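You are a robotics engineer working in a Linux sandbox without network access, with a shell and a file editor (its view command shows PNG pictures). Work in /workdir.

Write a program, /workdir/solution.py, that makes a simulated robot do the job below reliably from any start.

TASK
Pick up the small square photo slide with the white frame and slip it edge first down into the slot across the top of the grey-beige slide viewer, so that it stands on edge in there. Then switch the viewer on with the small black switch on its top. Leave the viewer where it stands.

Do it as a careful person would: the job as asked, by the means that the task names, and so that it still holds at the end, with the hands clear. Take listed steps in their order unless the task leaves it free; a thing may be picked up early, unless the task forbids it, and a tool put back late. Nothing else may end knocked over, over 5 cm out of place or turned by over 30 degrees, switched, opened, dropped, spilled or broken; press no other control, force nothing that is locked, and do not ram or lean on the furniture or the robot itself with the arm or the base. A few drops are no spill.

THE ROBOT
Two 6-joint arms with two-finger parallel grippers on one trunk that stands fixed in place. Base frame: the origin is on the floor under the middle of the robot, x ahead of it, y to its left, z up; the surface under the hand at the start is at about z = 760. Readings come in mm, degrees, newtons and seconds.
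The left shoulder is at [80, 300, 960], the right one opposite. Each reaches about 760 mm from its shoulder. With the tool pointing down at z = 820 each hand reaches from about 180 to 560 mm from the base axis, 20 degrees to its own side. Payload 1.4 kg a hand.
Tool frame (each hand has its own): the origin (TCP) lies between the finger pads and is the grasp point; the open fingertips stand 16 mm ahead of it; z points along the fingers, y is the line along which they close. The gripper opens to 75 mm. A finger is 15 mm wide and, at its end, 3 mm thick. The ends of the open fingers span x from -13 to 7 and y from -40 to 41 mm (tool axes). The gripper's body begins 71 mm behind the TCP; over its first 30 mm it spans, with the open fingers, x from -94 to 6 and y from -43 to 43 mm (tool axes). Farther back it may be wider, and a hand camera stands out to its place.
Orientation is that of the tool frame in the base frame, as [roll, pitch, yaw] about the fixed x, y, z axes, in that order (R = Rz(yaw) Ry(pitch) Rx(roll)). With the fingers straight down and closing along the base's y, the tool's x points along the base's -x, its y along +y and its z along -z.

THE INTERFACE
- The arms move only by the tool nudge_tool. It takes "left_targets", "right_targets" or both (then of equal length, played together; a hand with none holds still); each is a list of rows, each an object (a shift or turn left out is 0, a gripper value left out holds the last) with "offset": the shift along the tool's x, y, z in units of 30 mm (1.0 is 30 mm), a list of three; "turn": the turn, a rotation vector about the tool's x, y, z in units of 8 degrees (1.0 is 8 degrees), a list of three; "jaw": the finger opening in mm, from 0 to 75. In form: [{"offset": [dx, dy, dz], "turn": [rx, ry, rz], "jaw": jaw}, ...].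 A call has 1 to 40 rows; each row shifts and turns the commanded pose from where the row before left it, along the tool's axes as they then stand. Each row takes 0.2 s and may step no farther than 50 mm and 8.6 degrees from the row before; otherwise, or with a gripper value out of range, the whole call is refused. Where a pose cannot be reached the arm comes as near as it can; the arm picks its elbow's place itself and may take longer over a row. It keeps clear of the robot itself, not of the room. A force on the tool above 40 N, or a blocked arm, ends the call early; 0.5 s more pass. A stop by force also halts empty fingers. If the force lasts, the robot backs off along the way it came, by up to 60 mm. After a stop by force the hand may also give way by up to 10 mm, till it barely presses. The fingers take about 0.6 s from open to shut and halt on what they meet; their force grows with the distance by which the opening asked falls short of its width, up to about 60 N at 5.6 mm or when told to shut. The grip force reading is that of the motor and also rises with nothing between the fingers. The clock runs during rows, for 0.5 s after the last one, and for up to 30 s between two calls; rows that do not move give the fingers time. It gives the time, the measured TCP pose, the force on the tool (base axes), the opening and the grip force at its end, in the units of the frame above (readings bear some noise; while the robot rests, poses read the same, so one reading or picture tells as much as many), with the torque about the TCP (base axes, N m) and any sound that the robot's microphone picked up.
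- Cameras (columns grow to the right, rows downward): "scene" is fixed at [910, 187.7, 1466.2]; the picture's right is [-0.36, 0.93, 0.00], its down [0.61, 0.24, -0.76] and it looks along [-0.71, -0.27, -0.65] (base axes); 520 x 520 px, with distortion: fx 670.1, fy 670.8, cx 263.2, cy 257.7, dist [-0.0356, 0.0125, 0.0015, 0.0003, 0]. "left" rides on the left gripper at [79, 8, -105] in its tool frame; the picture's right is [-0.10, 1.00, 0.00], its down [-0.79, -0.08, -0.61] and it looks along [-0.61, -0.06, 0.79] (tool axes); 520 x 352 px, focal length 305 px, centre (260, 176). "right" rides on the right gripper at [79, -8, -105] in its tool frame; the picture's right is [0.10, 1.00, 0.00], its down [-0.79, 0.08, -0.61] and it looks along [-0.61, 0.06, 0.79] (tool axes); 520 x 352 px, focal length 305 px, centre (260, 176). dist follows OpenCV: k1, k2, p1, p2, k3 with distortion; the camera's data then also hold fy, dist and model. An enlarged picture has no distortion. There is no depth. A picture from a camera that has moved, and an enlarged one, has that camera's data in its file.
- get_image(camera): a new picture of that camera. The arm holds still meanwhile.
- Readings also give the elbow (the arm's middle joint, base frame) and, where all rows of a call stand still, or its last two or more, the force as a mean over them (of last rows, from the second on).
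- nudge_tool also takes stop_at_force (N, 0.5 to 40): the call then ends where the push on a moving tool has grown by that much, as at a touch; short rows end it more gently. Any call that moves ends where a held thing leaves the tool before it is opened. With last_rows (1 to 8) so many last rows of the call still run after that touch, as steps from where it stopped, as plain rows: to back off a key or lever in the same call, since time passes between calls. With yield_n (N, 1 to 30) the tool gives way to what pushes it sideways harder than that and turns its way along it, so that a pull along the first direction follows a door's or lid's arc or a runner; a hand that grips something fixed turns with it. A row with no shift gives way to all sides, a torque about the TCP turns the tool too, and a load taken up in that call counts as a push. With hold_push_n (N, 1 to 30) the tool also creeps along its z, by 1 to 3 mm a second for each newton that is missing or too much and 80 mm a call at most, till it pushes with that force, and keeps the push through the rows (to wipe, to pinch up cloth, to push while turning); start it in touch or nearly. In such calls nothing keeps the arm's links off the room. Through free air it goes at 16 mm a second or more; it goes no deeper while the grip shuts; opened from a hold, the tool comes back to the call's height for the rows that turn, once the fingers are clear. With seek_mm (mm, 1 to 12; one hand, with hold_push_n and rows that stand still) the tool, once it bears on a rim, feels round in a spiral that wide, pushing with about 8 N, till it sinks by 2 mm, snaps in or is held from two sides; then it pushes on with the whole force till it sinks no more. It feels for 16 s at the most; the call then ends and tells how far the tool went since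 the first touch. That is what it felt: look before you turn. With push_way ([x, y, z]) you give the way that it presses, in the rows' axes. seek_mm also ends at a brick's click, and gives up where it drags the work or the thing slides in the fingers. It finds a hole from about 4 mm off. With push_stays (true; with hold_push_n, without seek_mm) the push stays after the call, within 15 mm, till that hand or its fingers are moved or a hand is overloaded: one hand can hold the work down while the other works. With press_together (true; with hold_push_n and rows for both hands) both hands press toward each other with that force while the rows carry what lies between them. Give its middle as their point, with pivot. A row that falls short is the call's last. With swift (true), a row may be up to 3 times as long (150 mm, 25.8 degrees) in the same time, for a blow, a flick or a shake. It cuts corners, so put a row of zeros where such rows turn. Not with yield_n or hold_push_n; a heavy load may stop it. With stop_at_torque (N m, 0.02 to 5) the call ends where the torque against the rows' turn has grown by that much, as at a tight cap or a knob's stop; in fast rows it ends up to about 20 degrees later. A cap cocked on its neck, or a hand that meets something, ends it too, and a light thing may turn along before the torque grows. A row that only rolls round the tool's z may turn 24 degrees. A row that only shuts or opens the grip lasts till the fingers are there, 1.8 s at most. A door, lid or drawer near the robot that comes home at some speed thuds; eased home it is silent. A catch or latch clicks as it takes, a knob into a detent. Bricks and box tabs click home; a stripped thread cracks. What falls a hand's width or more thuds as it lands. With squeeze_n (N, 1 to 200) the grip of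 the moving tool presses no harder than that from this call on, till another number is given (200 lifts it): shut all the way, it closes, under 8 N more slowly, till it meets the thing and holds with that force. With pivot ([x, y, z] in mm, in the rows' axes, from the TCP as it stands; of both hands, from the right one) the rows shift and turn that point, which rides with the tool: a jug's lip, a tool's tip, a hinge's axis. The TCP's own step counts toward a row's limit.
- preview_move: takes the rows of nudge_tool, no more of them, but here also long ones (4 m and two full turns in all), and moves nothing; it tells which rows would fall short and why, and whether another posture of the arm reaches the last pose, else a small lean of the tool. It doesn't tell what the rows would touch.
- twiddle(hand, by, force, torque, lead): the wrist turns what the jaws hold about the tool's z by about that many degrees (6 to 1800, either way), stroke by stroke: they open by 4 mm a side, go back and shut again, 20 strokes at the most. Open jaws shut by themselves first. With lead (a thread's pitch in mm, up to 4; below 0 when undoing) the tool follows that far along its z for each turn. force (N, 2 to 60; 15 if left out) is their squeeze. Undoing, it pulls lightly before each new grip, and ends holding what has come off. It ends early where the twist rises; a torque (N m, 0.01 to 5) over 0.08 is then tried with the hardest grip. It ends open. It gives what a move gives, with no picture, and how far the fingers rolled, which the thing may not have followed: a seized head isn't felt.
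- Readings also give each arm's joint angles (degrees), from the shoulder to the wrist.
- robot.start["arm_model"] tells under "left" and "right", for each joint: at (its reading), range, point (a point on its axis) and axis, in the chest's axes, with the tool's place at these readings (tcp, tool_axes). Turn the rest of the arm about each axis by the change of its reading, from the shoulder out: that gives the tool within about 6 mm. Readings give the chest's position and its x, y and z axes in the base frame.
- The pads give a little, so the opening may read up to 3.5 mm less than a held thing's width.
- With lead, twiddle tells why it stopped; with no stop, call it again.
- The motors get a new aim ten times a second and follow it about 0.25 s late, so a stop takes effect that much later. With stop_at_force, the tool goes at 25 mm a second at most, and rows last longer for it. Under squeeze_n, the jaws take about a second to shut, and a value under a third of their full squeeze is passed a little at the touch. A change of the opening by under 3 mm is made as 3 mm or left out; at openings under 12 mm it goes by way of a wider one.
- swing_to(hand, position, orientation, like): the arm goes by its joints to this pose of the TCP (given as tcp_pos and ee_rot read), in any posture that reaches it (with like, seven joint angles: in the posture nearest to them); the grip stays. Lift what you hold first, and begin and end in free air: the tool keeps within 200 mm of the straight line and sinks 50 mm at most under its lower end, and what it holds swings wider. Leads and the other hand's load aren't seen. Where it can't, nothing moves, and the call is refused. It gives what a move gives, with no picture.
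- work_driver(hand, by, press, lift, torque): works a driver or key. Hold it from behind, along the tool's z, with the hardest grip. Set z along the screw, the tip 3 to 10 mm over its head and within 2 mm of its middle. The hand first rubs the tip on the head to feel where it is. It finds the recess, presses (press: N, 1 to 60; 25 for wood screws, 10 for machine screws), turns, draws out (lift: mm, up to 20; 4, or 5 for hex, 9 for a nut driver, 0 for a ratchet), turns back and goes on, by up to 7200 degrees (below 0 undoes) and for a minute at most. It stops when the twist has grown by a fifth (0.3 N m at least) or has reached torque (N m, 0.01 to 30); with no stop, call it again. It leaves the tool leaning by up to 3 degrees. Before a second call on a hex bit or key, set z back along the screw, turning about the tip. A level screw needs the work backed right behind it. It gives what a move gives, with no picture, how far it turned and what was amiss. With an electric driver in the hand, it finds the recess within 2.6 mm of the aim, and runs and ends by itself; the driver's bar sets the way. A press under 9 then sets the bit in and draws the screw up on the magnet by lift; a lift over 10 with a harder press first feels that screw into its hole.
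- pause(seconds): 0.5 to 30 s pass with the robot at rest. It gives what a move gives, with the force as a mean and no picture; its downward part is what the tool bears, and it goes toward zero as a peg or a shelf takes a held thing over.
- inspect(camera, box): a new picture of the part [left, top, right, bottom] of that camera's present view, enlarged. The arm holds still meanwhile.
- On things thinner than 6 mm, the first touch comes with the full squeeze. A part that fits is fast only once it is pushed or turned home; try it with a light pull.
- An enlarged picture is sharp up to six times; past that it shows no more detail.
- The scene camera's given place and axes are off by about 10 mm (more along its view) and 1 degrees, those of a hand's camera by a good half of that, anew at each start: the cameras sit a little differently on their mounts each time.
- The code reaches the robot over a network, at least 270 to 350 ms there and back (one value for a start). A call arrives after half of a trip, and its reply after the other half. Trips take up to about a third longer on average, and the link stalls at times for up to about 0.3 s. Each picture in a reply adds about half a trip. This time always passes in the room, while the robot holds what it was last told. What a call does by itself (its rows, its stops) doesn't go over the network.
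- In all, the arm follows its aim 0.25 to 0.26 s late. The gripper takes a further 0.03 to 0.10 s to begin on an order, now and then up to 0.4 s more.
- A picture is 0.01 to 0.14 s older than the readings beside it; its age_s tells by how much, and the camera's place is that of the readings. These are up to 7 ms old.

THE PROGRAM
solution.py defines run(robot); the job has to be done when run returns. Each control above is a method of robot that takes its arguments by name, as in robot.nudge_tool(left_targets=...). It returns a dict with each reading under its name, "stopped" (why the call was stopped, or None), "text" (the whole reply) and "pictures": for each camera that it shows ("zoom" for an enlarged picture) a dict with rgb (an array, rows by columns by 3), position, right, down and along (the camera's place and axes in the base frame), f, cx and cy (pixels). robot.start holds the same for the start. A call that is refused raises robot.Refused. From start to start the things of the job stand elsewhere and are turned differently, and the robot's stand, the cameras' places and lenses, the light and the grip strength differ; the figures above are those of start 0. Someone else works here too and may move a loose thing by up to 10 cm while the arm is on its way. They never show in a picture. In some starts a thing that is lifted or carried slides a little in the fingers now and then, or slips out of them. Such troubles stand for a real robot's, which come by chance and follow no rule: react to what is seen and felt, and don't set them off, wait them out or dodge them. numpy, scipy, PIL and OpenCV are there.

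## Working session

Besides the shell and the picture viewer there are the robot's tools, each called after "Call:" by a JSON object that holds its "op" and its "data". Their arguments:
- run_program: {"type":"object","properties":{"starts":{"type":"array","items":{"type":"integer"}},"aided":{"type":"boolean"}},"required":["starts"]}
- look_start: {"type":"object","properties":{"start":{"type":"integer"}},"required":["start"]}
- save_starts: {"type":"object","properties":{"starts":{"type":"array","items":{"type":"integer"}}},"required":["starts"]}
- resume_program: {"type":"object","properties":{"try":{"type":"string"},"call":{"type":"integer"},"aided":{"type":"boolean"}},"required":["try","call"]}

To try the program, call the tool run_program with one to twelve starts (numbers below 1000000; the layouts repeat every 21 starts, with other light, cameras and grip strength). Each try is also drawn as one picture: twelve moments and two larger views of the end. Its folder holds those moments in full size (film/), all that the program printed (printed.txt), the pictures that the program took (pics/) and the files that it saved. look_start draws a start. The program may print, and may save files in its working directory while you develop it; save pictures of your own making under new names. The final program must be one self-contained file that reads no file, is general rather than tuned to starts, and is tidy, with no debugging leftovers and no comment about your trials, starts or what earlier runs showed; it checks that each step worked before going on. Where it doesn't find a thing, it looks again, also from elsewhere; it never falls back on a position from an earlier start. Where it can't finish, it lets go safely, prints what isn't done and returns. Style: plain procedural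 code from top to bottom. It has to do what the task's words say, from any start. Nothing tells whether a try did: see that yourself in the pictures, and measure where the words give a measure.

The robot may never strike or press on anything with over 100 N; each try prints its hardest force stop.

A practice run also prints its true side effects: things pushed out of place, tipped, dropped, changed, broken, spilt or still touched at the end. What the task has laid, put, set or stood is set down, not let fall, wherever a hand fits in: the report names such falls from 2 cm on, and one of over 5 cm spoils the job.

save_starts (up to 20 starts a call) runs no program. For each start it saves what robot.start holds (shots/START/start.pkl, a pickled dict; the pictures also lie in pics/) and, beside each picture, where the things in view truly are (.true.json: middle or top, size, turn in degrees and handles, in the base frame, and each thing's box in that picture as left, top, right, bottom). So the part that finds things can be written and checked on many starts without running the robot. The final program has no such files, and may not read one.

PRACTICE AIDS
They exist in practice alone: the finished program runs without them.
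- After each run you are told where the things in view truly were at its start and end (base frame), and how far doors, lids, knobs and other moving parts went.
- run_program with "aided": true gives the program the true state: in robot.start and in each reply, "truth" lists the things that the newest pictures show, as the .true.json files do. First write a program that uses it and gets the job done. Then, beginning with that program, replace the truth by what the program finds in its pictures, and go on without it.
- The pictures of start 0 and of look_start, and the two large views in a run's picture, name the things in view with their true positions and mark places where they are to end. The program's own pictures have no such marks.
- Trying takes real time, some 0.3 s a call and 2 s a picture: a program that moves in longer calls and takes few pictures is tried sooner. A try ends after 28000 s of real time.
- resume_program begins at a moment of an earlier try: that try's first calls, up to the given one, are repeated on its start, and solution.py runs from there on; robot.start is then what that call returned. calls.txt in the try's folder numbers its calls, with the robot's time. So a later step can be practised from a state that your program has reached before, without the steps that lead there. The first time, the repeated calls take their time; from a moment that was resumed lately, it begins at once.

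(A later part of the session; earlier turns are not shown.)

```bash
cd /workdir; ls; ls dev runs | head -100; wc -l dev/p*.py dev/dbg.py; cat dev/p0_models.py dev/p1_motion.py
```

```text
dev
pics
runs
shots
solution.py
start0
dev:
base0.py
build.sh
common.py
dbg.py
e1.py
e2.py
e3.py
e4.py
e5.py
e6.py
e7.py
e8.py
kin.py
old_p1.py
old_p2.py
old_p4.py
old_p5.py
p0_models.py
p1_motion.py
p2_vision.py
p3_plan.py
p4_look.py
p5_task.py
sheet.py
showfit.py
showlog.py
t1.py
t10.py
t11.py
t12.py
t13.py
t14.py
t15.py
t16.py
t17.py
t18.py
t19.py
t2.py
t20.py
t21.py
t22.py
t23.py
t24.py
t25.py
t3.py
t4.py
t5.py
t6.py
t7.py
t8.py
t9.py

runs:
002_start1
004_start1
005_start1
006_start2
007_start7
008_start18
008_start24
009_start18
009_start24
010_start18
010_start7
011_start0
011_start11
011_start13
011_start16
011_start2
011_start22
011_start23
011_start7
011_start8
011_start9
012_start4
013_start14
013_start4
014_start10
014_start4
015_start4
016_start18
016_start4
017_start4
017_start5
018_start4
018_start5
019_start0
019_start18
019_start2
019_start4
020_start0
020_start1
020_start3
021_start3
022_start48
022_start49
022_start50
022_start51
022_start52
   32 dev/p0_models.py
  212 dev/p1_motion.py
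  273 dev/p2_vision.py
  157 dev/p3_plan.py
  142 dev/p4_look.py
  274 dev/p5_task.py
   79 dev/dbg.py
 1169 total
import cv2
import numpy as np
from scipy.spatial.transform import Rotation

UP = np.array([0.0, 0.0, 1.0])
TABLE = 760.0
DEAD_BAND = np.array([0.18, 0.52, 0.22, 0.0, 0.35, 0.0])
STIFFNESS = np.array([80.0, 80.0, 80.0, 10.0, 10.0, 10.0])

SLIDE, THICK, OUTLINE = 50.0, 3.0, 1.0
WINDOWS = [(34.0, 23.0), (23.0, 34.0)]
STANDING = np.array([(0.0, 0.0, -1.0), (0.0, -1.0, 0.0), (-1.0, 0.0, 0.0)])

FLOOR, MOUTH = 22.0, 50.0
BLOCKS = [((3.5, -50, 0), (78.5, 50, 85.5), 7.5),
          ((-33.5, -50, 0), (-3.5, 50, MOUTH), 3.5),
          ((-3.5, 28, FLOOR), (3.5, 50, MOUTH), 0.0),
          ((-3.5, -50, FLOOR), (3.5, -28, MOUTH), 0.0)]
ROCKER, PRESS, RING = np.array([(47.5, 25, 85), (38, 25, 93), (52, 25, 92)])
ROCKER_BOX, ROCKER_TILT = ((-12, -7.5, 0), (12, 7.5, 6.5), 1.5), 12.0

FINGER = [(16, -9, 3), (-2, -18, 8), (-32, -46, 21), (-52, -72, 28), (-62, -94, 29), (-71, -94, 29)]
TIP = np.array([5.0, 1.58, 14.0])
HEEL, TOE = np.array([-9.0, 0.0, 16.0]), np.array([6.0, 0.0, 16.0])
HAND_BOXES = [((-94, -75, -101), (6, 75, -71)), ((-75, -32, -250), (-15, 32, -101)),
              ((-130, -35, -220), (-45, 35, -150)), ((6, -28, -122), (96, 28, -88))]

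BITE, APPROACH_JAW, SQUEEZE, AIM = 9.0, 66.0, 20.0, 0.5
SLOT_LEANS, OTHER_LEANS = (30, 25), (0, 10, -10, 20, -20, -30)
SWITCH_LEANS = (-17, -22, -28, -35, -45)
VIEWPOINTS = [(330, -15, 930, -8), (330, 150, 930, -5), (380, 75, 920, -5), (270, 40, 930, 0),
              (380, 235, 915, -3), (440, 160, 920, -12), (450, 60, 930, -20), (290, 270, 930, 0)]


class Setback(Exception):
    """A step did not work out; the text says what was seen or felt."""


# ---------------------------------------------------------------- poses

def turn(degrees):
    return Rotation.from_rotvec(degrees, degrees=True).as_matrix()


def turn_of(matrix):
    return Rotation.from_matrix(matrix[:3, :3]).as_rotvec(degrees=True)


def pose(place=(0, 0, 0), axes=np.eye(3)):
    result = np.eye(4)
    result[:3, :3], result[:3, 3] = axes, place
    return result


def carry(frame, points):
    return np.asarray(points, float) @ frame[:3, :3].T + frame[:3, 3]


def shifted(frame, by):
    return pose(by) @ frame


def gap(start, goal):
    """Shift (mm) and turn (degrees) from one pose to another, in base axes."""
    return np.r_[goal[:3, 3] - start[:3, 3], turn_of(goal[:3, :3] @ start[:3, :3].T)]


def stepped(start, step):
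    return pose(start[:3, 3] + step[:3], turn(step[3:]) @ start[:3, :3])


def unit(vectors):
    return vectors / np.maximum(np.linalg.norm(vectors, axis=-1, keepdims=True), 1e-9)


def leaning(heading, lean):
    """Tool axes with the camera's side toward the heading and the fingers leaning that way."""
    return turn([0, 0, heading]) @ turn([0, -lean, 0]) @ np.diag([1.0, -1.0, -1.0])


def levelling(up):
    """The least turn that makes this direction vertical."""
    axis = np.cross(up, UP)
    return turn(unit(axis) * np.degrees(np.arctan2(np.linalg.norm(axis), up[2])))


# ---------------------------------------------------------------- arms

def make_arm(robot, hand):
    model = robot.start["arm_model"][hand]
    used = np.linalg.norm(model["axis"], axis=1) > 0.5
    chest = pose(robot.start["chest position"], np.array(robot.start["chest axes"]).T)
    arm = {"robot": robot, "hand": hand, "side": 1 if hand == "left" else -1,
           "home": np.array(model["at"])[used], "range": np.array(model["range"])[used],
           "points": carry(chest, model["point"])[used],
           "axes": unit(np.array(model["axis"])[used] @ chest[:3, :3].T),
           "tool": chest @ pose(model["tcp"], turn(turn_of(np.array(model["tool_axes"]).T))),
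           "tilt": np.eye(3), "way": np.zeros(6), "held": None, "viewer": None, "parked": False}
    arm["joints"] = arm["aim"] = arm["home"]
    take_readings(arm, robot.start)
    arm["aim"] = arm["joints"]
    arm["lens"] = robot.start["pictures"][hand]
    arm["eye"] = np.linalg.inv(arm["read"]) @ camera_pose(arm["lens"])
    return arm


def forward(arm, joints):
    """Tool pose at these joint angles, and its change per degree of each joint."""
    chain, points, axes = np.eye(4), [], []
    turns = turn(arm["axes"] * (joints - arm["home"])[:, None])
    for point, axis, rotation in zip(arm["points"], arm["axes"], turns):
        points.append(carry(chain, point))
        axes.append(chain[:3, :3] @ axis)
        chain = chain @ pose(point - rotation @ point, rotation)
    tool = chain @ arm["tool"]
    return tool, np.c_[np.radians(np.cross(axes, tool[:3, 3] - points)), axes].T


def solve(arm, goal, joints, margin=2.0):
    """Joint angles for a pose as the motors read it, or None out of reach."""
    weight = np.array([1, 1, 1, 4, 4, 4.0])
    low, high = arm["range"][:, 0] + margin, arm["range"][:, 1] - margin
    for _ in range(30):
        tool, slope = forward(arm, joints)
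        miss, slope = gap(tool, goal) * weight, slope * weight[:, None]
        if np.abs(miss).max() < 0.01:
            return joints
        step = np.linalg.solve(slope.T @ slope + 0.01 * np.eye(6), slope.T @ miss)
        joints = np.clip(joints + step / max(1.0, np.abs(step).max() / 20), low, high)
    return None


def take_readings(arm, reply):
    hand = arm["hand"]
    axes = Rotation.from_euler("xyz", reply[hand + "_ee_rot"], degrees=True).as_matrix()
    arm["read"] = pose(reply[hand + "_tcp_pos"], axes)
    arm["jaw"] = reply[hand + "_grip_width"]
    arm["force"] = np.array(reply[hand + "_contact_force"])
    arm["reply"] = reply
    joints = solve(arm, arm["read"], arm["joints"], margin=-10.0)
    arm["joints"] = arm["joints"] if joints is None else joints


def righted(arm, read):
    """A pose as the motors read it, corrected by the tilt that the camera last measured."""
    return pose(read[:3, 3], arm["tilt"] @ read[:3, :3])


def tool_pose(arm):
    return righted(arm, arm["read"])


def eye_pose(arm):
    return tool_pose(arm) @ arm["eye"]


def joints_for(arm, goal, near=None, margin=2.0):
    as_read = pose(goal[:3, 3], arm["tilt"].T @ goal[:3, :3])
    return solve(arm, as_read, arm["joints"] if near is None else near, margin)


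def play(arm, aims, jaw=None, **options):
    """Send a list of joint aims as rows."""
    last, rows, arm["parked"] = forward(arm, arm["aim"])[0], [], False
    for aim in aims:
        goal = forward(arm, aim)[0]
        whole, start = gap(last, goal), last
        count = int(max(np.linalg.norm(whole[:3]) / 45, np.linalg.norm(whole[3:]) / 8.3)) + 1
        for part in range(1, count + 1):
            here = stepped(start, whole * part / count)
            step = np.linalg.inv(last) @ here
            rows.append({"offset": (step[:3, 3] / 30).tolist(), "turn": (turn_of(step) / 8).tolist()})
            last = here
    if jaw is not None:
        rows[0]["jaw"] = float(jaw)
    for first in range(0, len(rows), 40):
        reply = arm["robot"].nudge_tool(**{arm["hand"] + "_targets": rows[first:first + 40]}, **options)
        take_readings(arm, reply)
        if reply["stopped"] or "out of reach" in reply["text"]:
            arm["aim"], arm["way"] = arm["joints"], np.zeros(6)
            raise Setback(reply["stopped"] or "the arm fell short of a pose")
    arm["aim"] = aims[-1]


def push(arm, force):
    """Add this force (N) at the fingertips by leading each joint's spring with its share of it."""
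    tool, slope = forward(arm, arm["joints"])
    lever = np.degrees(slope[:3].T) + np.cross(slope[3:].T, tool[:3, :3] @ TOE)
    lead = np.degrees(lever @ arm["tilt"].T @ force / 1000 / STIFFNESS)
    play(arm, [arm["aim"] + lead / 2, arm["aim"] + lead])


def ease_off(arm, aim):
    """Take back a push by returning to the joint aims from before it."""
    play(arm, list(np.linspace(arm["aim"], aim, 5)[1:]))


def set_jaw(arm, jaw, **options):
    play(arm, [arm["aim"]] * 5, jaw, **options)


def follow(arm, path, jaw=None, gain=1.0):
    """Go through a list of joint angles, leading each joint by its friction's dead band."""
    start = arm["joints"]
    base = arm["aim"] - DEAD_BAND * arm["way"]
    aims, last = [], start
    for joints in path:
        way = np.clip((joints - last) * len(path) / 0.4, -1, 1)
        arm["way"] = arm["way"] + np.abs(way) * (np.sign(way) - arm["way"])
        aims.append(base + gain * (joints - start) + DEAD_BAND * arm["way"])
        last = joints
    low, high = arm["range"][:, 0] + 0.5, arm["range"][:, 1] - 0.5
    play(arm, [np.clip(aim, low, high) for aim in aims], jaw)


def glide(arm, goal, pace=10.0, gain=1.0):
    """Go straight to a pose, pace mm a row."""
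    start, path = tool_pose(arm), [arm["joints"]]
    whole = gap(start, goal)
    count = int(max(np.linalg.norm(whole[:3]) / pace, np.linalg.norm(whole[3:]) / 6)) + 1
    for part in range(1, count + 1):
        path.append(joints_for(arm, stepped(start, whole * part / count), path[-1], margin=0.5))
        if path[-1] is None:
            raise Setback("a pose is out of the arm's reach")
    follow(arm, path[1:], gain=gain)


def settle(arm, goal, pace=10.0, within=1.0):
    """Glide to a pose and correct until the readings agree with it."""
    for attempt in range(4):
        glide(arm, goal, pace, gain=0.6 if attempt else 1.0)
        miss = gap(tool_pose(arm), goal)
        if np.abs(miss[:3]).max() < within and np.abs(miss[3:]).max() < within / 2:
            return


def sweep(start, goal):
    count = int(np.abs(goal - start).max() / 5) + 1
    return [start + (goal - start) * part / count for part in range(1, count + 1)]


def camera_pose(picture):
    axes = np.c_[picture["right"], picture["down"], picture["along"]]
    return pose(picture["position"], turn(turn_of(axes)))
```

```bash
cd /workdir; cat dev/p2_vision.py dev/p3_plan.py
```

```text
# ---------------------------------------------------------------- shapes

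def viewer_distance(points):
    """Distance from the viewer's surface, for points in the viewer's frame."""
    distances = []
    for low, high, radius in BLOCKS:
        out = np.maximum(np.add(low, radius) - points, points - np.subtract(high, radius))
        distances.append(np.linalg.norm(np.maximum(out, 0), axis=-1) + np.minimum(out.max(axis=-1), 0) - radius)
    return np.min(distances, axis=0)


def box_edges(low, high, radius, eye, piece):
    """Pieces of a rounded box's edges, seen from the eye.

    A piece is its two ends, how vague it is (mm), and 1 if its left side is known to be the brighter.
    """
    low, high, found = np.add(low, radius), np.subtract(high, radius), []
    for along in range(3):
        across = [(along + 1) % 3, (along + 2) % 3]
        for signs in np.array([(1, 1), (1, -1), (-1, 1), (-1, -1)]):
            core = np.where(signs > 0, high[across], low[across])
            sight = eye[across] - core
            if (sight * signs > radius).all():
                normal, vague = unit(signs), radius / 3
            else:
                share = min(radius / np.linalg.norm(sight), 1.0)
                sideways = unit(sight)[::-1] * [-1, 1] * np.sqrt(1 - share ** 2)
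                normal, vague = share * unit(sight) + sideways * np.sign(sideways @ signs), radius / 40
                if (normal * signs < 0).any():
                    continue
            marks = np.linspace(low[along] + 0.7, high[along] - 0.7, int((high[along] - low[along]) / piece) + 2)
            points = np.zeros((len(marks), 3))
            points[:, along], points[:, across] = marks, core + radius * normal
            found += [np.r_[first, second, vague, 0] for first, second in zip(points, points[1:])]
    return found


def viewer_edges(eye):
    edges = np.array([edge for block in BLOCKS for edge in box_edges(*block, eye, 11.0)])
    middles = (edges[:, :3] + edges[:, 3:6]) / 2
    edges[middles[:, 2] < 5, 6] = 1.5
    sight = middles[:, None] + unit(eye - middles)[:, None] * np.geomspace(0.7, 130, 45)[:, None]
    return edges[viewer_distance(sight).min(axis=1) > -0.15]


def rocker_edges(eye):
    """The black rocker's outline, but for its near end, which merges with its shadow."""
    edges = np.array(box_edges(*ROCKER_BOX, eye, 2.5))
    edges = edges[(edges[:, 6] < 0.2) & (edges[:, 0] > ROCKER_BOX[0][0] + ROCKER_BOX[2])]
    edges[:, 7] = np.sign(np.cross(edges[:, :3] - eye, edges[:, 3:6] - eye) @ ([0, 0, 3] - eye))
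    return edges


def rectangle_edges(length, width, height, polarity):
    corners = np.array([(1, 1), (-1, 1), (-1, -1), (1, -1), (1, 1)]) * (length / 2, width / 2)
    marks = np.linspace(0.05, 0.95, 6)[:, None]
    sides = [first + marks * (second - first) for first, second in zip(corners, corners[1:])]
    return np.array([np.r_[first, height, second, height, 0.1, polarity]
                     for side in sides for first, second in zip(side, side[1:])])


def finger_sections(jaw, side):
    """Corners of the finger's cross sections from tip to root, in the tool's frame."""
    return np.array([[(x, side * (jaw / 2 + y), z) for x in (back, 6.5) for y in (0, thick)]
                     for z, back, thick in FINGER])


# ---------------------------------------------------------------- pictures

def project(picture, points):
    """Pixels of points given in the camera's frame."""
    depth = np.maximum(points[..., 2:], 1e-3)
    return points[..., :2] / depth * picture["f"] + [picture["cx"] - 0.5, picture["cy"] - 0.5]


def rays(picture, pixels):
    flat = (np.asarray(pixels, float) - [picture["cx"] - 0.5, picture["cy"] - 0.5]) / picture["f"]
    return np.concatenate([flat, np.ones_like(flat[..., :1])], axis=-1)


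def sample(image, pixels):
    """Colours at these pixels; not a number outside the picture."""
    flat = np.clip(pixels, -9, 9999).reshape(-1, pixels.shape[-2], 2).astype(np.float32)
    colours = cv2.remap(image, flat, None, cv2.INTER_LINEAR, borderValue=[np.nan] * 3)
    return colours.reshape(pixels.shape[:-1] + image.shape[2:])


def uncovered(picture, hulls):
    """The picture's colours, blanked behind these point sets (camera frame)."""
    mask = np.zeros(picture["rgb"].shape[:2], np.uint8)
    for points in hulls:
        cv2.fillConvexPoly(mask, cv2.convexHull(np.int32(np.clip(project(picture, points), -9999, 9999))), 1)
    image = picture["rgb"].astype(np.float32)
    image[cv2.dilate(mask, np.ones((3, 3), np.uint8), iterations=int(picture["f"] / 150)) > 0] = np.nan
    return image


def hand_hulls(eye, jaw):
    sections = [finger_sections(jaw, side) for side in (1, -1)]
    parts = [finger[index:index + 2].reshape(-1, 3) for finger in sections for index in range(len(FINGER) - 1)]
    parts.append([(x, y, z) for x in (-94, 6) for y in (-75, 75) for z in (-68, -90)])
    return [carry(np.linalg.inv(eye), points) for points in parts]


def finger_tips(picture):
    """Pixels of the two fingers' outermost corners, dark against the table."""
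    grey = cv2.GaussianBlur(picture["rgb"].max(axis=2).astype(np.float32), (0, 0), 0.8)
    grey = grey[:grey.shape[0] * 3 // 4]
    tips, half = [], grey.shape[1] // 2
    for left in (0, half):
        part = grey[:, left:left + half]
        level = np.percentile(part[-40:], 10), np.percentile(part[:half // 2], 50)
        for _ in range(2):
            count, labels = cv2.connectedComponents(np.uint8(part < np.mean(level)))
            width = np.bincount(labels[-1], minlength=count)[1:]
            if not width.any():
                return None
            rows, columns = np.nonzero(labels == width.argmax() + 1)
            top = rows < rows.min() + 6
            row, column = rows[top].mean(), columns[top].mean()
            near = part[max(int(row) - 12, 0):int(row) + 24, max(int(column) - 16, 0):int(column) + 16]
            level = np.percentile(near, [5, 70])
        tips.append([column + left, row])
    return np.array(tips)


def eye_from_tips(picture, eye, jaw):
    """The camera's pose on the tool, corrected so that it sees the fingertips where they are."""
    tips = finger_tips(picture)
    if tips is None:
        return None
    first, second = rays(picture, tips) @ eye[:3, :3].T
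    normal = unit(np.cross(first, second))
    closing = unit([0, 1, 0] - normal * normal[1])
    righting = turn(np.degrees(np.cross(closing, [0, 1, 0])))
    span = jaw + 2 * TIP[1]
    depths = np.linalg.lstsq(np.c_[-first, second], closing * span, rcond=None)[0]
    place = [TIP[0], -span / 2, TIP[2]] - righting @ first * depths[0]
    if np.linalg.norm(place - eye[:3, 3]) > 35 or closing[1] < np.cos(np.radians(3)):
        return None
    return pose(place, righting @ eye[:3, :3])


def edge_profiles(picture, frame, edges, reach):
    """For each edge piece, the contrast at each offset across it and its motion per pose step."""
    points = edges[:, None, :3] + (edges[:, None, 3:6] - edges[:, None, :3]) * np.linspace(0, 1, 15)[:, None]
    pixels = project(picture, carry(frame, points))
    normals = unit(pixels[:, -1] - pixels[:, 0])[:, ::-1] * [1, -1]
    offsets = np.arange(-reach - 1, reach + 2)
    colours = sample(picture["clear"], pixels[:, :, None] + normals[:, None, None] * offsets[:, None]).mean(axis=1)
    change = colours[:, 2:] - colours[:, :-2]
    shading = cv2.blur(np.nan_to_num(change), (9, 1), borderType=cv2.BORDER_REPLICATE) * (edges[:, 6:7, None] < 0.5)
    contrast = np.minimum(np.linalg.norm(change, axis=2), 1.4 * np.linalg.norm(change - shading, axis=2))
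    contrast = np.where(edges[:, 7:], np.maximum(change @ [0.3, 0.5, 0.9] * edges[:, 7:], 0), contrast)
    moved = [project(picture, carry(frame @ stepped(np.eye(4), step), points[:, 7])) for step in np.eye(6) * 0.1]
    return contrast, np.einsum("pnk,nk->np", moved - pixels[:, 7], normals) * 10


def fit_edges(picture, guess, edges_for, spread):
    """Fit a thing's pose (camera frame) to the edges in a picture.

    spread is the guess's uncertainty along and about the thing's axes. Gives the pose, the share
    of its visible edges that were found, and the uncertainty that is left.
    """
    frame, spread, random = guess, np.array(spread, float), np.random.default_rng(0)
    scale = picture["f"] / np.linalg.norm(guess[:3, 3])
    for narrowing in (1.0, 0.4, 0.15):
        edges = edges_for(np.linalg.inv(frame)[:3, 3])
        reach = int(np.clip(3 * scale * narrowing * spread[:3].max(), 6, 90))
        contrast, slope = edge_profiles(picture, frame, edges, reach)
        strength = np.nan_to_num(contrast / (contrast + 25), nan=0.15)
        apart = np.subtract.outer(np.arange(2 * reach + 1), np.arange(2 * reach + 1)) / (1 + reach / 15)
        strength = (strength[:, None] / (1 + apart ** 2)).max(axis=2)
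        so_far = gap(np.eye(4), np.linalg.inv(guess) @ frame)
        middle, cover = np.zeros(6), np.diag((spread * narrowing * 1.2) ** 2)
        for _ in range(4):
            steps = np.r_[[middle], random.multivariate_normal(middle, cover, 3000)]
            columns = np.clip(np.rint(steps @ slope.T).astype(int) + reach, 0, 2 * reach)
            score = strength[np.arange(len(edges)), columns].sum(axis=1)
            score -= 0.1 * (((steps + so_far) / spread) ** 2).sum(axis=1)
            best = steps[np.argsort(-score)[:40]]
            middle, cover = best[0], np.cov(best.T)
        frame = frame @ stepped(np.eye(4), middle)
    for reach in (5, 3, 3):
        edges = edges_for(np.linalg.inv(frame)[:3, 3])
        contrast, slope = edge_profiles(picture, frame, edges, reach)
        seen = np.isfinite(contrast).all(axis=1)
        contrast, slope, vague = contrast[seen], slope[seen], edges[seen, 6] * scale
        peak = np.argmax(contrast[:, 1:-1] * np.hanning(2 * reach + 5)[3:-3], axis=1) + 1
        before, at, after = [contrast[np.arange(len(peak)), peak + shift] for shift in (-1, 0, 1)]
        miss = peak - reach + np.clip((after - before) / np.maximum(2 * (2 * at - before - after), 1e-6), -1, 1)
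        noise = np.sqrt(0.35 ** 2 + vague ** 2 + (6 / (at + 0.1)) ** 2)
        so_far, step = gap(np.eye(4), np.linalg.inv(guess) @ frame), np.zeros(6)
        for _ in range(6):
            weight = 1 / (noise ** 2 + (miss - slope @ step) ** 2 / 2)
            knowledge = slope.T @ (slope * weight[:, None]) + np.diag(spread ** -2)
            step = np.linalg.solve(knowledge, slope.T @ (weight * miss) - so_far / spread ** 2)
        frame = frame @ stepped(np.eye(4), step)
    found = (at > 9) & (np.abs(miss - slope @ step) < 1 + vague)
    return frame, found.sum() / max(len(found), 12), np.sqrt(np.diag(np.linalg.inv(knowledge)))


def viewer_guesses(picture, camera):
    """The poses on the table (camera frame) where the viewer's outline best meets the picture's edges."""
    shade = cv2.GaussianBlur(np.log(picture["clear"].mean(axis=2) + 20), (0, 0), 2.0)
    slopes = np.dstack(np.gradient(shade)[::-1])
    edges = viewer_edges(np.array([-150.0, 0.0, 250.0]))
    edges = edges[np.linalg.norm(edges[:, :3] - edges[:, 3:6], axis=1) > 8][::2]
    places = np.mgrid[330:660:6, -210:250:6, TABLE:TABLE + 1].reshape(3, -1).T
    found = []
    for heading in range(-36, 37, 12):
        ends = edges[:, :6].reshape(-1, 2, 3) @ turn([0, 0, heading]).T + places[:, None, None]
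        pixels = project(picture, carry(np.linalg.inv(camera), ends))
        along, slope = unit(pixels[:, :, 1] - pixels[:, :, 0]), sample(slopes, pixels.mean(axis=2))
        across = np.abs(np.sum(slope[..., ::-1] * along * [1, -1], axis=2)) - np.abs(np.sum(slope * along, axis=2))
        score = np.nan_to_num(across / (np.abs(across) + 0.02), nan=0.05).mean(axis=1)
        found += [(score[index], pose(places[index], turn([0, 0, heading]))) for index in np.argsort(-score)[:30]]
    guesses = []
    for _, guess in sorted(found, key=lambda entry: -entry[0]):
        if all(np.linalg.norm(gap(guess, other)) > 20 for other in guesses):
            guesses.append(guess)
    return [np.linalg.inv(camera) @ guess for guess in guesses[:5]]


def bright_patches(picture, levels):
    """Outlines of the patches that are whiter than their surroundings, at a number of thresholds."""
    white = cv2.GaussianBlur(picture["rgb"].min(axis=2), (0, 0), 0.7)
    for level in np.linspace(np.percentile(white, 5), white.max() - 3, levels):
        for contour in cv2.findContours(np.uint8(white > level), cv2.RETR_CCOMP, cv2.CHAIN_APPROX_SIMPLE)[0]:
            if len(contour) >= 4 and cv2.contourArea(contour, True) < -100:
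                yield contour


def white_squares(picture):
    """Corner pixels of bright four-sided patches."""
    found = []
    for contour in bright_patches(picture, 26):
        hull = cv2.convexHull(contour)
        corners = cv2.approxPolyN(hull, 4).reshape(-1, 2).astype(np.float32) if len(hull) >= 4 else []
        if len(corners) != 4 or cv2.contourArea(contour) < 0.85 * cv2.contourArea(corners):
            continue
        if all(np.abs(corners.mean(axis=0) - other.mean(axis=0)).max() > 2 for other in found):
            found.append(corners[::-1] if cv2.contourArea(corners, True) > 0 else corners)
    return found


def find_ring(picture, camera):
    """The rocker's white O, cast on a level plane: its x and y, and its length over its width.

    camera is in the viewer's frame. The O looks stretched when its end of the rocker is up.
    """
    rings = []
    for contour in bright_patches(picture, 16):
        sight = rays(picture, contour[:, 0]) @ camera[:3, :3].T
        outline = camera[:2, 3] + sight[:, :2] / sight[:, 2:] * (RING[2] - camera[2, 3])
        moments = cv2.moments(np.float32(outline))
        if 7 < moments["m00"] < 45:
            x, y, along, across = [moments[name] / moments["m00"] for name in ("m10", "m01", "mu20", "mu02")]
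            if 3.5 < 4 * across ** 0.5 < 6.5 and moments["m00"] > 12 * (along * across) ** 0.5:
                rings.append([x, y, (along / across) ** 0.5])
    groups = [[other for other in rings if np.allclose(ring[:2], other[:2], atol=1.0)] for ring in rings]
    best = max(groups, key=len, default=[])
    return np.median(best, axis=0) if len(best) > 3 else None


def square_poses(picture, corners):
    """Poses (camera frame) of the slide's upper face that fit four corner pixels."""
    square = np.array([(-1, 1, 0), (1, 1, 0), (1, -1, 0), (-1, -1, 0)]) * SLIDE / 2
    _, turns, places, _ = cv2.solvePnPGeneric(square, rays(picture, corners[::-1])[:, :2].copy(), np.eye(3), None,
                                              flags=cv2.SOLVEPNP_IPPE_SQUARE)
    return [pose(place.ravel(), cv2.Rodrigues(rotation)[0]) for rotation, place in zip(turns, places)]


# ---------------------------------------------------------------- planning

def square(frame, margin=0.0):
    """Corners of the slide at this pose, moved out by a margin."""
    return carry(frame, np.array([(1, 1, 0), (1, -1, 0), (-1, -1, 0), (-1, 1, 0)]) * (SLIDE / 2 + margin))


def hand_points(jaw, held=None):
    """Points all over the fingers, the gripper's body, its camera, the wrist and a held slide."""
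    points = [] if held is None else [square(held)]
    for side in (1, -1):
        sections = finger_sections(jaw, side)
        rings = np.linspace(sections[:-1], sections[1:], 4)
        points.append(np.linspace(rings[:, :, :2], rings[:, :, 2:], 6).reshape(-1, 3))
    for low, high in HAND_BOXES:
        marks = [np.linspace(first, last, int((last - first) / 22) + 2) for first, last in zip(low, high)]
        points.append(np.reshape(np.meshgrid(*marks), (3, -1)).T)
    return np.concatenate(points)


def room(tool, viewer, points):
    """Least distance of these points on the tool from the viewer and its switch."""
    if viewer is None:
        return carry(tool, points)[:, 2].min() - TABLE - ROCKER[2]
    points = carry(np.linalg.inv(viewer) @ tool, points)
    return min(viewer_distance(points).min(), np.linalg.norm(points - ROCKER, axis=1).min() - 14)


def route(arm, end, points):
    """Joint angles on the way to these, with the shoulder lifted to pass over things, or None."""
    best, least = None, np.inf
    for lift in (0, 7, 14, 21, 28):
        raised = np.array([0, -lift, 0, 0, 0, 0])
        corners = [arm["joints"], arm["joints"] + raised, end + raised, end] if lift else [arm["joints"], end]
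        path = [joints for first, second in zip(corners, corners[1:]) for joints in sweep(first, second)]
        tools = [righted(arm, forward(arm, joints)[0]) for joints in path]
        spaces = np.minimum([room(tool, arm["viewer"], points) for tool in tools],
                            [carry(tool, points)[:, 2].min() - TABLE for tool in tools])
        cost = (np.maximum(45 - spaces, 0) ** 2).sum() / 45 + lift / 2
        if spaces.min() > 8 and cost < least:
            best, least = path, cost
    return best


def travel(arm, goal, jaw=None):
    end = joints_for(arm, goal, arm["home"])
    points = hand_points(max(arm["jaw"], jaw or 0), arm["held"])
    path = None if end is None else route(arm, end, points)
    if path is None:
        raise Setback("there is no clear way to a pose")
    follow(arm, path, jaw)


def headroom(arm, start, joints, most=110):
    """How far the hand can rise straight up from a pose."""
    for height in range(0, most, 10):
        joints = joints_for(arm, shifted(start, (height + 10) * UP), joints, margin=4.0)
        if joints is None:
            return height
    return most


def heading_of(frame):
    return np.degrees(np.arctan2(frame[1, 0], frame[0, 0]))


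def quarters(slide):
    return [slide @ pose(axes=turn([0, 0, angle])) for angle in (0, 90, 180, 270)]


def grip_for(lean):
    """The tool's pose in the slide's frame: a fingertip at each side, down on the table.

    At a lean that suits the slot the fingers take the rear end, and the slide's x points to the free one.
    """
    axes = leaning(0, lean)
    tip = [BITE - SLIDE / 2 if lean in SLOT_LEANS else 0.0, 0.0, -THICK / 2]
    return pose(tip - axes @ (HEEL if lean >= 0 else TOE), axes)


def grip_cost(arm, grip, viewer):
    """How awkward it is to come straight down to this pose; infinite if it can't be done."""
    joints = joints_for(arm, grip, arm["home"], margin=5.0)
    top = 0 if joints is None else headroom(arm, grip, joints)
    if top < 40:
        return np.inf
    points = hand_points(APPROACH_JAW)
    spaces = [room(shifted(grip, height * UP), viewer, points) for height in np.linspace(0, top, 5)]
    if min(spaces) < 8 or spaces[-1] < 25:
        return np.inf
    return np.abs(joints - arm["home"]).max() / 20 + max(25 - min(spaces), 0) + (110 - top) / 15


def best_grip(arms, slide, tried):
    """The arm (the first one by preference), side of the slide and lean that serve best.

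    Grips like those already tried count as worse; the chosen one is added to them.
    """
    options = []
    for rank, arm in enumerate(arms):
        for lean in SLOT_LEANS + OTHER_LEANS:
            for side in quarters(slide):
                grip = side @ grip_for(lean)
                cost = grip_cost(arm, grip, arms[0]["viewer"]) + 6 * rank
                cost += SLOT_LEANS[0] - lean if lean in SLOT_LEANS else 22 + abs(lean) / 4
                cost += 15 * sum(hand == arm["hand"] and np.abs(gap(grip, old)).max() < 12 for hand, old in tried)
                options.append((cost, arm, side, lean))
    cost, arm, side, lean = min(options, key=lambda option: option[0])
    if cost == np.inf:
        raise Setback("no hand can get at the slide where it lies")
    tried.append((arm["hand"], side @ grip_for(lean)))
    return arm, side, lean


def resting_place(arm):
    """Where on the table beside the viewer the held slide can be laid and then taken to suit the slot."""
    options, side, viewer = [], arm["side"], arm["viewer"]
    for ahead, aside in [(-35, 170), (-35, 210), (-5, 190), (-5, 240)]:
        place = [viewer[0, 3] + ahead, side * max(side * viewer[1, 3] + aside, aside), TABLE + THICK / 2]
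        for heading in range(65, 160, 15):
            slide = pose(place, turn([0, 0, -side * heading]))
            again = max(grip_cost(arm, slide @ pose(axes=turn([0, 0, error])) @ grip_for(SLOT_LEANS[0]), viewer)
                        for error in (-8, 8))
            options += [(again + grip_cost(arm, laid @ np.linalg.inv(arm["held"]), viewer) / 2, laid)
                        for laid in quarters(slide) if again < np.inf]
    cost, laid = min(options + [(np.inf, None)], key=lambda option: option[0])
    if cost == np.inf:
        raise Setback("there is no place to lay the slide")
    return laid


def in_slot(x, z, tip):
    """The slide's pose in the viewer's frame, with its lower edge here and its top tipped off the wall."""
    axes = turn([0, -tip, 0]) @ STANDING
    return pose([x, 0, z] - axes[:, 0] * SLIDE / 2, axes)


def holding_at(arm, x, z, tip):
    """The tool's pose that holds the slide so."""
    return arm["viewer"] @ in_slot(x, z, tip) @ np.linalg.inv(arm["held"])


def lower_edge(arm):
    """The two ends of the held slide's free edge, in the viewer's frame."""
    return square(np.linalg.inv(arm["viewer"]) @ tool_pose(arm) @ arm["held"])[:2]


def over_rocker(arm, lean, height):
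    """The tool's pose with the fingers' lowest corner this high over the rocker's raised end."""
    axes = leaning(180, lean)
    return arm["viewer"] @ pose(PRESS + height * UP - axes @ TOE, axes)


def toe_place(arm):
    return carry(np.linalg.inv(arm["viewer"]) @ tool_pose(arm), TOE)
```

```bash
cd /workdir; cat dev/p4_look.py; cat dev/dbg.py
```

```text
# ---------------------------------------------------------------- looking

def look(arm, points=None, hidden=()):
    """A picture from the hand, enlarged around these points if any.

    The fingers are blanked in it, and so is what lies behind each set of hidden points.
    """
    size, camera = np.array(arm["lens"]["rgb"].shape[1::-1], float), np.linalg.inv(eye_pose(arm))
    low, share = np.zeros(2), 1.0
    if points is not None:
        pixels = np.clip(project(arm["lens"], carry(camera, points)), 0, size)
        share = np.clip((np.ptp(pixels, axis=0) / size).max(), 0.2, 1.0)
        low = np.clip((pixels.min(axis=0) + pixels.max(axis=0) - share * size) / 2, 0, (1 - share) * size)
    reply = arm["robot"].inspect(camera=arm["hand"], box=np.r_[low, low + share * size].round(1).tolist())
    picture = reply["pictures"]["zoom"]
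    hulls = hand_hulls(arm["eye"], arm["jaw"]) + [carry(camera, hull) for hull in hidden]
    picture["clear"] = uncovered(picture, hulls)
    return picture


def corners_of(viewer, low, high):
    return carry(viewer, np.reshape(np.meshgrid(*zip(low, high)), (3, -1)).T)


def behind_slide(arm):
    return [] if arm["held"] is None else [square(tool_pose(arm) @ arm["held"], 1.5)]


def calibrate(arm):
    """Find the camera's true place on the hand from where it sees the fingertips."""
    height, width = arm["lens"]["rgb"].shape[:2]
    box, eyes = [width / 4, height / 4, width * 3 / 4, height * 3 / 4], []
    for jaw in (None, 55, 75, 55, 75):
        if jaw:
            follow(arm, [joints_for(arm, shifted(tool_pose(arm), [8, 0, 0]))] * 3, jaw)
        picture = arm["robot"].inspect(camera=arm["hand"], box=box)["pictures"]["zoom"]
        eye = eye_from_tips(picture, arm["eye"], arm["jaw"])
        if eye is not None and any(np.abs(gap(eye, other)).max() < 1.2 for other in eyes):
            arm["eye"] = stepped(eye, gap(eye, eyes[-1]) / 2)
            return
        eyes += [] if eye is None else [eye]
    raise Setback("the hand's camera does not show its fingertips")


def level_by(arm, seen, trust=1.0):
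    """Right the arm's tilt by a level thing that its camera sees; gives that thing's pose."""
    arm["tilt"] = turn(trust * turn_of(levelling((eye_pose(arm) @ seen)[:3, 2]))) @ arm["tilt"]
    thing = eye_pose(arm) @ seen
    return pose(thing[:3, 3], levelling(thing[:3, 2]) @ thing[:3, :3])


def find_viewer(arm, picture):
    """Whether this picture, taken from above, shows the viewer; if so the arm keeps its pose."""
    fits = [fit_edges(picture, guess, viewer_edges, [8, 6, 8, 3, 3, 5])
            for guess in viewer_guesses(picture, eye_pose(arm))]
    seen, share, _ = max(fits, key=lambda fit: fit[1])
    viewer = eye_pose(arm) @ seen
    if share < 0.77 or viewer[2, 2] < 0.985 or abs(viewer[2, 3] - TABLE) > 30:
        return False
    arm["viewer"] = level_by(arm, seen)
    return True


def track_viewer(arm, spread, trust):
    """Measure the viewer anew, starting from where it is thought to be."""
    viewer = arm["viewer"]
    part = corners_of(viewer, (-34, -58, 35), (40, 58, 90)) if spread[0] < 5 else None
    picture = look(arm, part, behind_slide(arm))
    seen, share, _ = fit_edges(picture, np.linalg.inv(eye_pose(arm)) @ viewer, viewer_edges, spread)
    if share < 0.62:
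        raise Setback("the viewer is not seen where it was")
    arm["viewer"] = level_by(arm, seen, trust)


def find_slide(arm, picture, expected=None):
    """The pose of a slide that lies flat in this picture, if it shows one."""
    camera, outline = eye_pose(arm), rectangle_edges(SLIDE, SLIDE, OUTLINE, 1)
    guesses = [guess for corners in white_squares(picture) for guess in square_poses(picture, corners)]
    guesses = [guess for guess in guesses if (camera @ guess)[2, 2] > 0.9 and abs((camera @ guess)[2, 3] - TABLE) < 35]
    guesses = sorted(guesses, key=lambda guess: -(camera @ guess)[2, 2])[:4]
    for guess in guesses + ([] if expected is None else [np.linalg.inv(camera) @ expected]):
        seen, share, doubt = fit_edges(picture, guess, lambda eye: outline, [2, 2, 4, 5, 5, 2])
        if share > 0.8 and (camera @ seen)[2, 2] > 0.975:
            return level_by(arm, seen, 1 / (1 + (doubt[3:5].max() / 0.9) ** 4))
    return None


def fit_slide(arm, slide, spread, hidden=()):
    """The pose of the slide near this one, against any background, or None if it isn't there."""
    picture = look(arm, square(slide, 8), hidden)
    guess, outline = np.linalg.inv(eye_pose(arm)) @ slide, rectangle_edges(SLIDE, SLIDE, OUTLINE, 0)
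    printed = [np.r_[outline, rectangle_edges(*window, THICK / 2, -1)] for window in WINDOWS]
    for faces in (printed, [outline]):
        fits = [fit_edges(picture, guess, lambda eye: edges, spread) for edges in faces]
        seen, share, _ = max(fits, key=lambda fit: fit[1])
        if share > 0.7:
            return eye_pose(arm) @ seen
    return None


def rear_block(arm):
    return [corners_of(arm["viewer"], *BLOCKS[1][:2])]


def check_hold(arm, hidden=(), lit=False):
    """Make sure that the slide is between the fingers, and see how it sits there.

    In shade a picture shows shifts of the slide well, but its tipping only when that is large.
    """
    if abs(arm["jaw"] - SLIDE + 1) > 2.5:
        raise Setback("the fingers do not hold the slide by its edges")
    expected = tool_pose(arm) @ arm["held"]
    slide = fit_slide(arm, expected, [4, 1, 1.5, 3, 6, 2], hidden)
    if slide is not None:
        change = gap(np.eye(4), np.linalg.inv(expected) @ slide)
        if not lit and abs(change[2]) < 2 and abs(change[4]) < 6:
            change[2:5] = 0
        arm["held"] = arm["held"] @ stepped(np.eye(4), change)


def stands_in_slot(arm):
    seated = arm["viewer"] @ in_slot(0, FLOOR, 0)
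    slide = fit_slide(arm, seated, [2, 2, 1.5, 1, 4, 2], rear_block(arm))
    return slide is not None and np.abs(gap(slide, seated)[:3]).max() < 5


def rocker_is_on(arm, span):
    """Whether the switch is on, as its white O shows; if it is off, its outline corrects the viewer's pose."""
    picture = look(arm, corners_of(arm["viewer"], ROCKER - [span, span, 0], ROCKER + [span, span, 12]))
    ring = find_ring(picture, np.linalg.inv(arm["viewer"]) @ eye_pose(arm))
    if ring is None:
        raise Setback("the switch's mark is not seen")
    if ring[2] > 1.0:
        return True
    guess = arm["viewer"] @ pose(ROCKER + np.r_[ring[:2] - RING[:2], 0], turn([0, ROCKER_TILT, 0]))
    seen, share, _ = fit_edges(picture, np.linalg.inv(eye_pose(arm)) @ guess, rocker_edges, [5, 3, 5, 0.5, 0.5, 1])
    if share < 0.7:
        raise Setback("the switch's outline is not seen")
    arm["viewer"] = shifted(arm["viewer"], (eye_pose(arm) @ seen)[:3, 3] - carry(arm["viewer"], ROCKER))
    return False

import pickle, sys, time
np.set_printoptions(precision=1, suppress=True, linewidth=200)
LOG, TRACE, MOVES = [], [], []
def T(*a): TRACE.append(' '.join(str(x) for x in a))
def stack():
    f, names = sys._getframe(2), []
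    while f:
        if f.f_code.co_name in ('survey','face_viewer','pick','lay_down','present','enter_slot','seat','switch_on','recover','check_hold','track_viewer','stands_in_slot','press_rocker','rocker_is_on'): names.append(f.f_code.co_name) if f.f_code.co_name not in names else 0
        f = f.f_back
    return '.'.join(names[::-1])
_look, _fit, _run, _level, _check, _play, _best, _cal = look, fit_edges, run, level_by, check_hold, play, best_grip, calibrate
class Spy:
    def __init__(s, r): s.r = r; s.last = None
    def __getattr__(s, n):
        a = getattr(s.r, n)
        if not callable(a) or n == 'Refused': return a
        def call(**k):
            s.last = a(**k); return s.last
        return call
def TRUE(name):
    for t in LOG[-1]['truth'] or []:
        if t['name'] == name: return t
    return {}
def look(arm, points=None, hidden=()):
    p = _look(arm, points, hidden); r = arm['robot'].last
    LOG.append(dict(tag=stack(), hand=arm['hand'], pic={k: v for k, v in p.items() if k != 'clear'}, mask=np.packbits(np.isnan(p['clear'][..., 0])), read=arm['read'].copy(), tool=tool_pose(arm),
                    eye=arm['eye'].copy(), jaw=arm['jaw'], joints=arm['joints'], truth=r.get('truth'), fits=[], held=arm['held'], time=arm['reply'].get('time')))
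    s, v = TRUE('photo slide'), TRUE('slide viewer')
    T('#%d' % (len(LOG) - 1), LOG[-1]['tag'], 't', LOG[-1]['time'], 'tcp', arm['read'][:3, 3], 'jaw', arm['jaw'], *(('S', s.get('centre'), s.get('tilt'), 'V', v.get('centre')) if r.get('truth') else ()))
    return p
def fit_edges(picture, guess, edges_for, spread):
    r = _fit(picture, guess, edges_for, spread)
    if LOG: LOG[-1]['fits'].append((r[0], edges_for(np.linalg.inv(r[0])[:3, 3]), r[1], r[2], guess, spread))
    return r
def level_by(arm, seen, trust=1.0):
    w = _level(arm, seen, trust); extra = ''
    if arm['held'] is not None:
        rel = np.linalg.inv(w) @ tool_pose(arm) @ arm['held']; extra = 'edge %s rot %s' % (carry(rel, [25, 0, 0]), turn_of(rel[:3, :3] @ STANDING.T))
    T('     ', [round(float(f[2]), 2) for f in LOG[-1]['fits']], w[:3, 3], round(heading_of(w), 1), 'tilt', turn_of(arm['tilt'])[:2], 'trust %.1f' % trust, extra)
    return w
def check_hold(arm, hidden=(), lit=False):
    old = arm['held']; _check(arm, hidden, lit)
    f = max(LOG[-1]['fits'], key=lambda f: f[2])
    T('     ', [round(float(f[2]), 2) for f in LOG[-1]['fits']], 'held change', gap(np.eye(4), np.linalg.inv(old) @ arm['held']), 'raw', gap(np.eye(4), np.linalg.inv(f[4]) @ f[0])[2:5])
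_stands, _ring, _press, _edge = stands_in_slot, find_ring, press_rocker, sight_slot
def stands_in_slot(arm):
    r = _stands(arm); f = max(LOG[-1]['fits'], key=lambda f: f[2])
    T('     ', [round(float(f[2]), 2) for f in LOG[-1]['fits']], r, gap(np.eye(4), np.linalg.inv(f[4]) @ f[0])); return r
def find_ring(p, c):
    r = _ring(p, c); T('      ring', r); return r
_on = rocker_is_on
def rocker_is_on(arm, span):
    old = arm['viewer']; r = _on(arm, span); T('      on', r, [round(float(f[2]), 2) for f in LOG[-1]['fits']], gap(old, arm['viewer'])[:3]); return r
def press_rocker(arm, lean):
    T('press', arm['hand'], lean); return _press(arm, lean)
def sight_slot(arm):
    r = _edge(arm); s, v = TRUE('photo slide'), TRUE('slide viewer')
    if s and v: T('      EDGE est %.1f %.1f %.1f true' % tuple(r.mean(0)), '%.1f %.1f %.1f' % (s['centre'][0] + 25 * np.sin(np.radians(s['tilt'] - 90)) - v['centre'][0] + 22.5, s['centre'][1] - v['centre'][1], s['centre'][2] - 785))
    return r
def play(arm, aims, jaw=None, **options):
    try: _play(arm, aims, jaw, **options)
    except Setback as e:
        T('STOP', stack(), e, 't', arm['reply'].get('time'), arm['read'][:3, 3], arm['jaw']); raise
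    finally:
        MOVES.append((arm['hand'], stack(), arm['aim'], arm['joints'], arm['force'], arm['reply'][arm['hand'] + '_moment']))
        heard = [l for l in arm['reply']['text'].split('\n') if 'heard' in l]
        if heard: T('HEARD', stack(), heard, 't', arm['reply'].get('time'))
        if 'press_rocker' in stack(): T('      toe', carry(np.linalg.inv(arm['viewer']) @ tool_pose(arm), TOE), 'F', arm['force'])
def best_grip(arms, slide, tried):
    r = _best(arms, slide, tried); T('GRIP', r[0]['hand'], round(heading_of(r[1]) % 360), r[2], 'at', slide[:2, 3]); return r
def calibrate(arm):
    old = arm['eye']; _cal(arm); T('eye', arm['hand'], gap(old, arm['eye']))
_print = print
def print(*a): T('PRINT', *a); _print(*a)
def run(robot):
    try: _run(Spy(robot))
    finally:
        pickle.dump(LOG, open('log.pkl', 'wb')); pickle.dump((MOVES, robot.start['arm_model']), open('moves.pkl', 'wb')); open('trace.txt', 'w').write('\n'.join(TRACE) + '\n')
```

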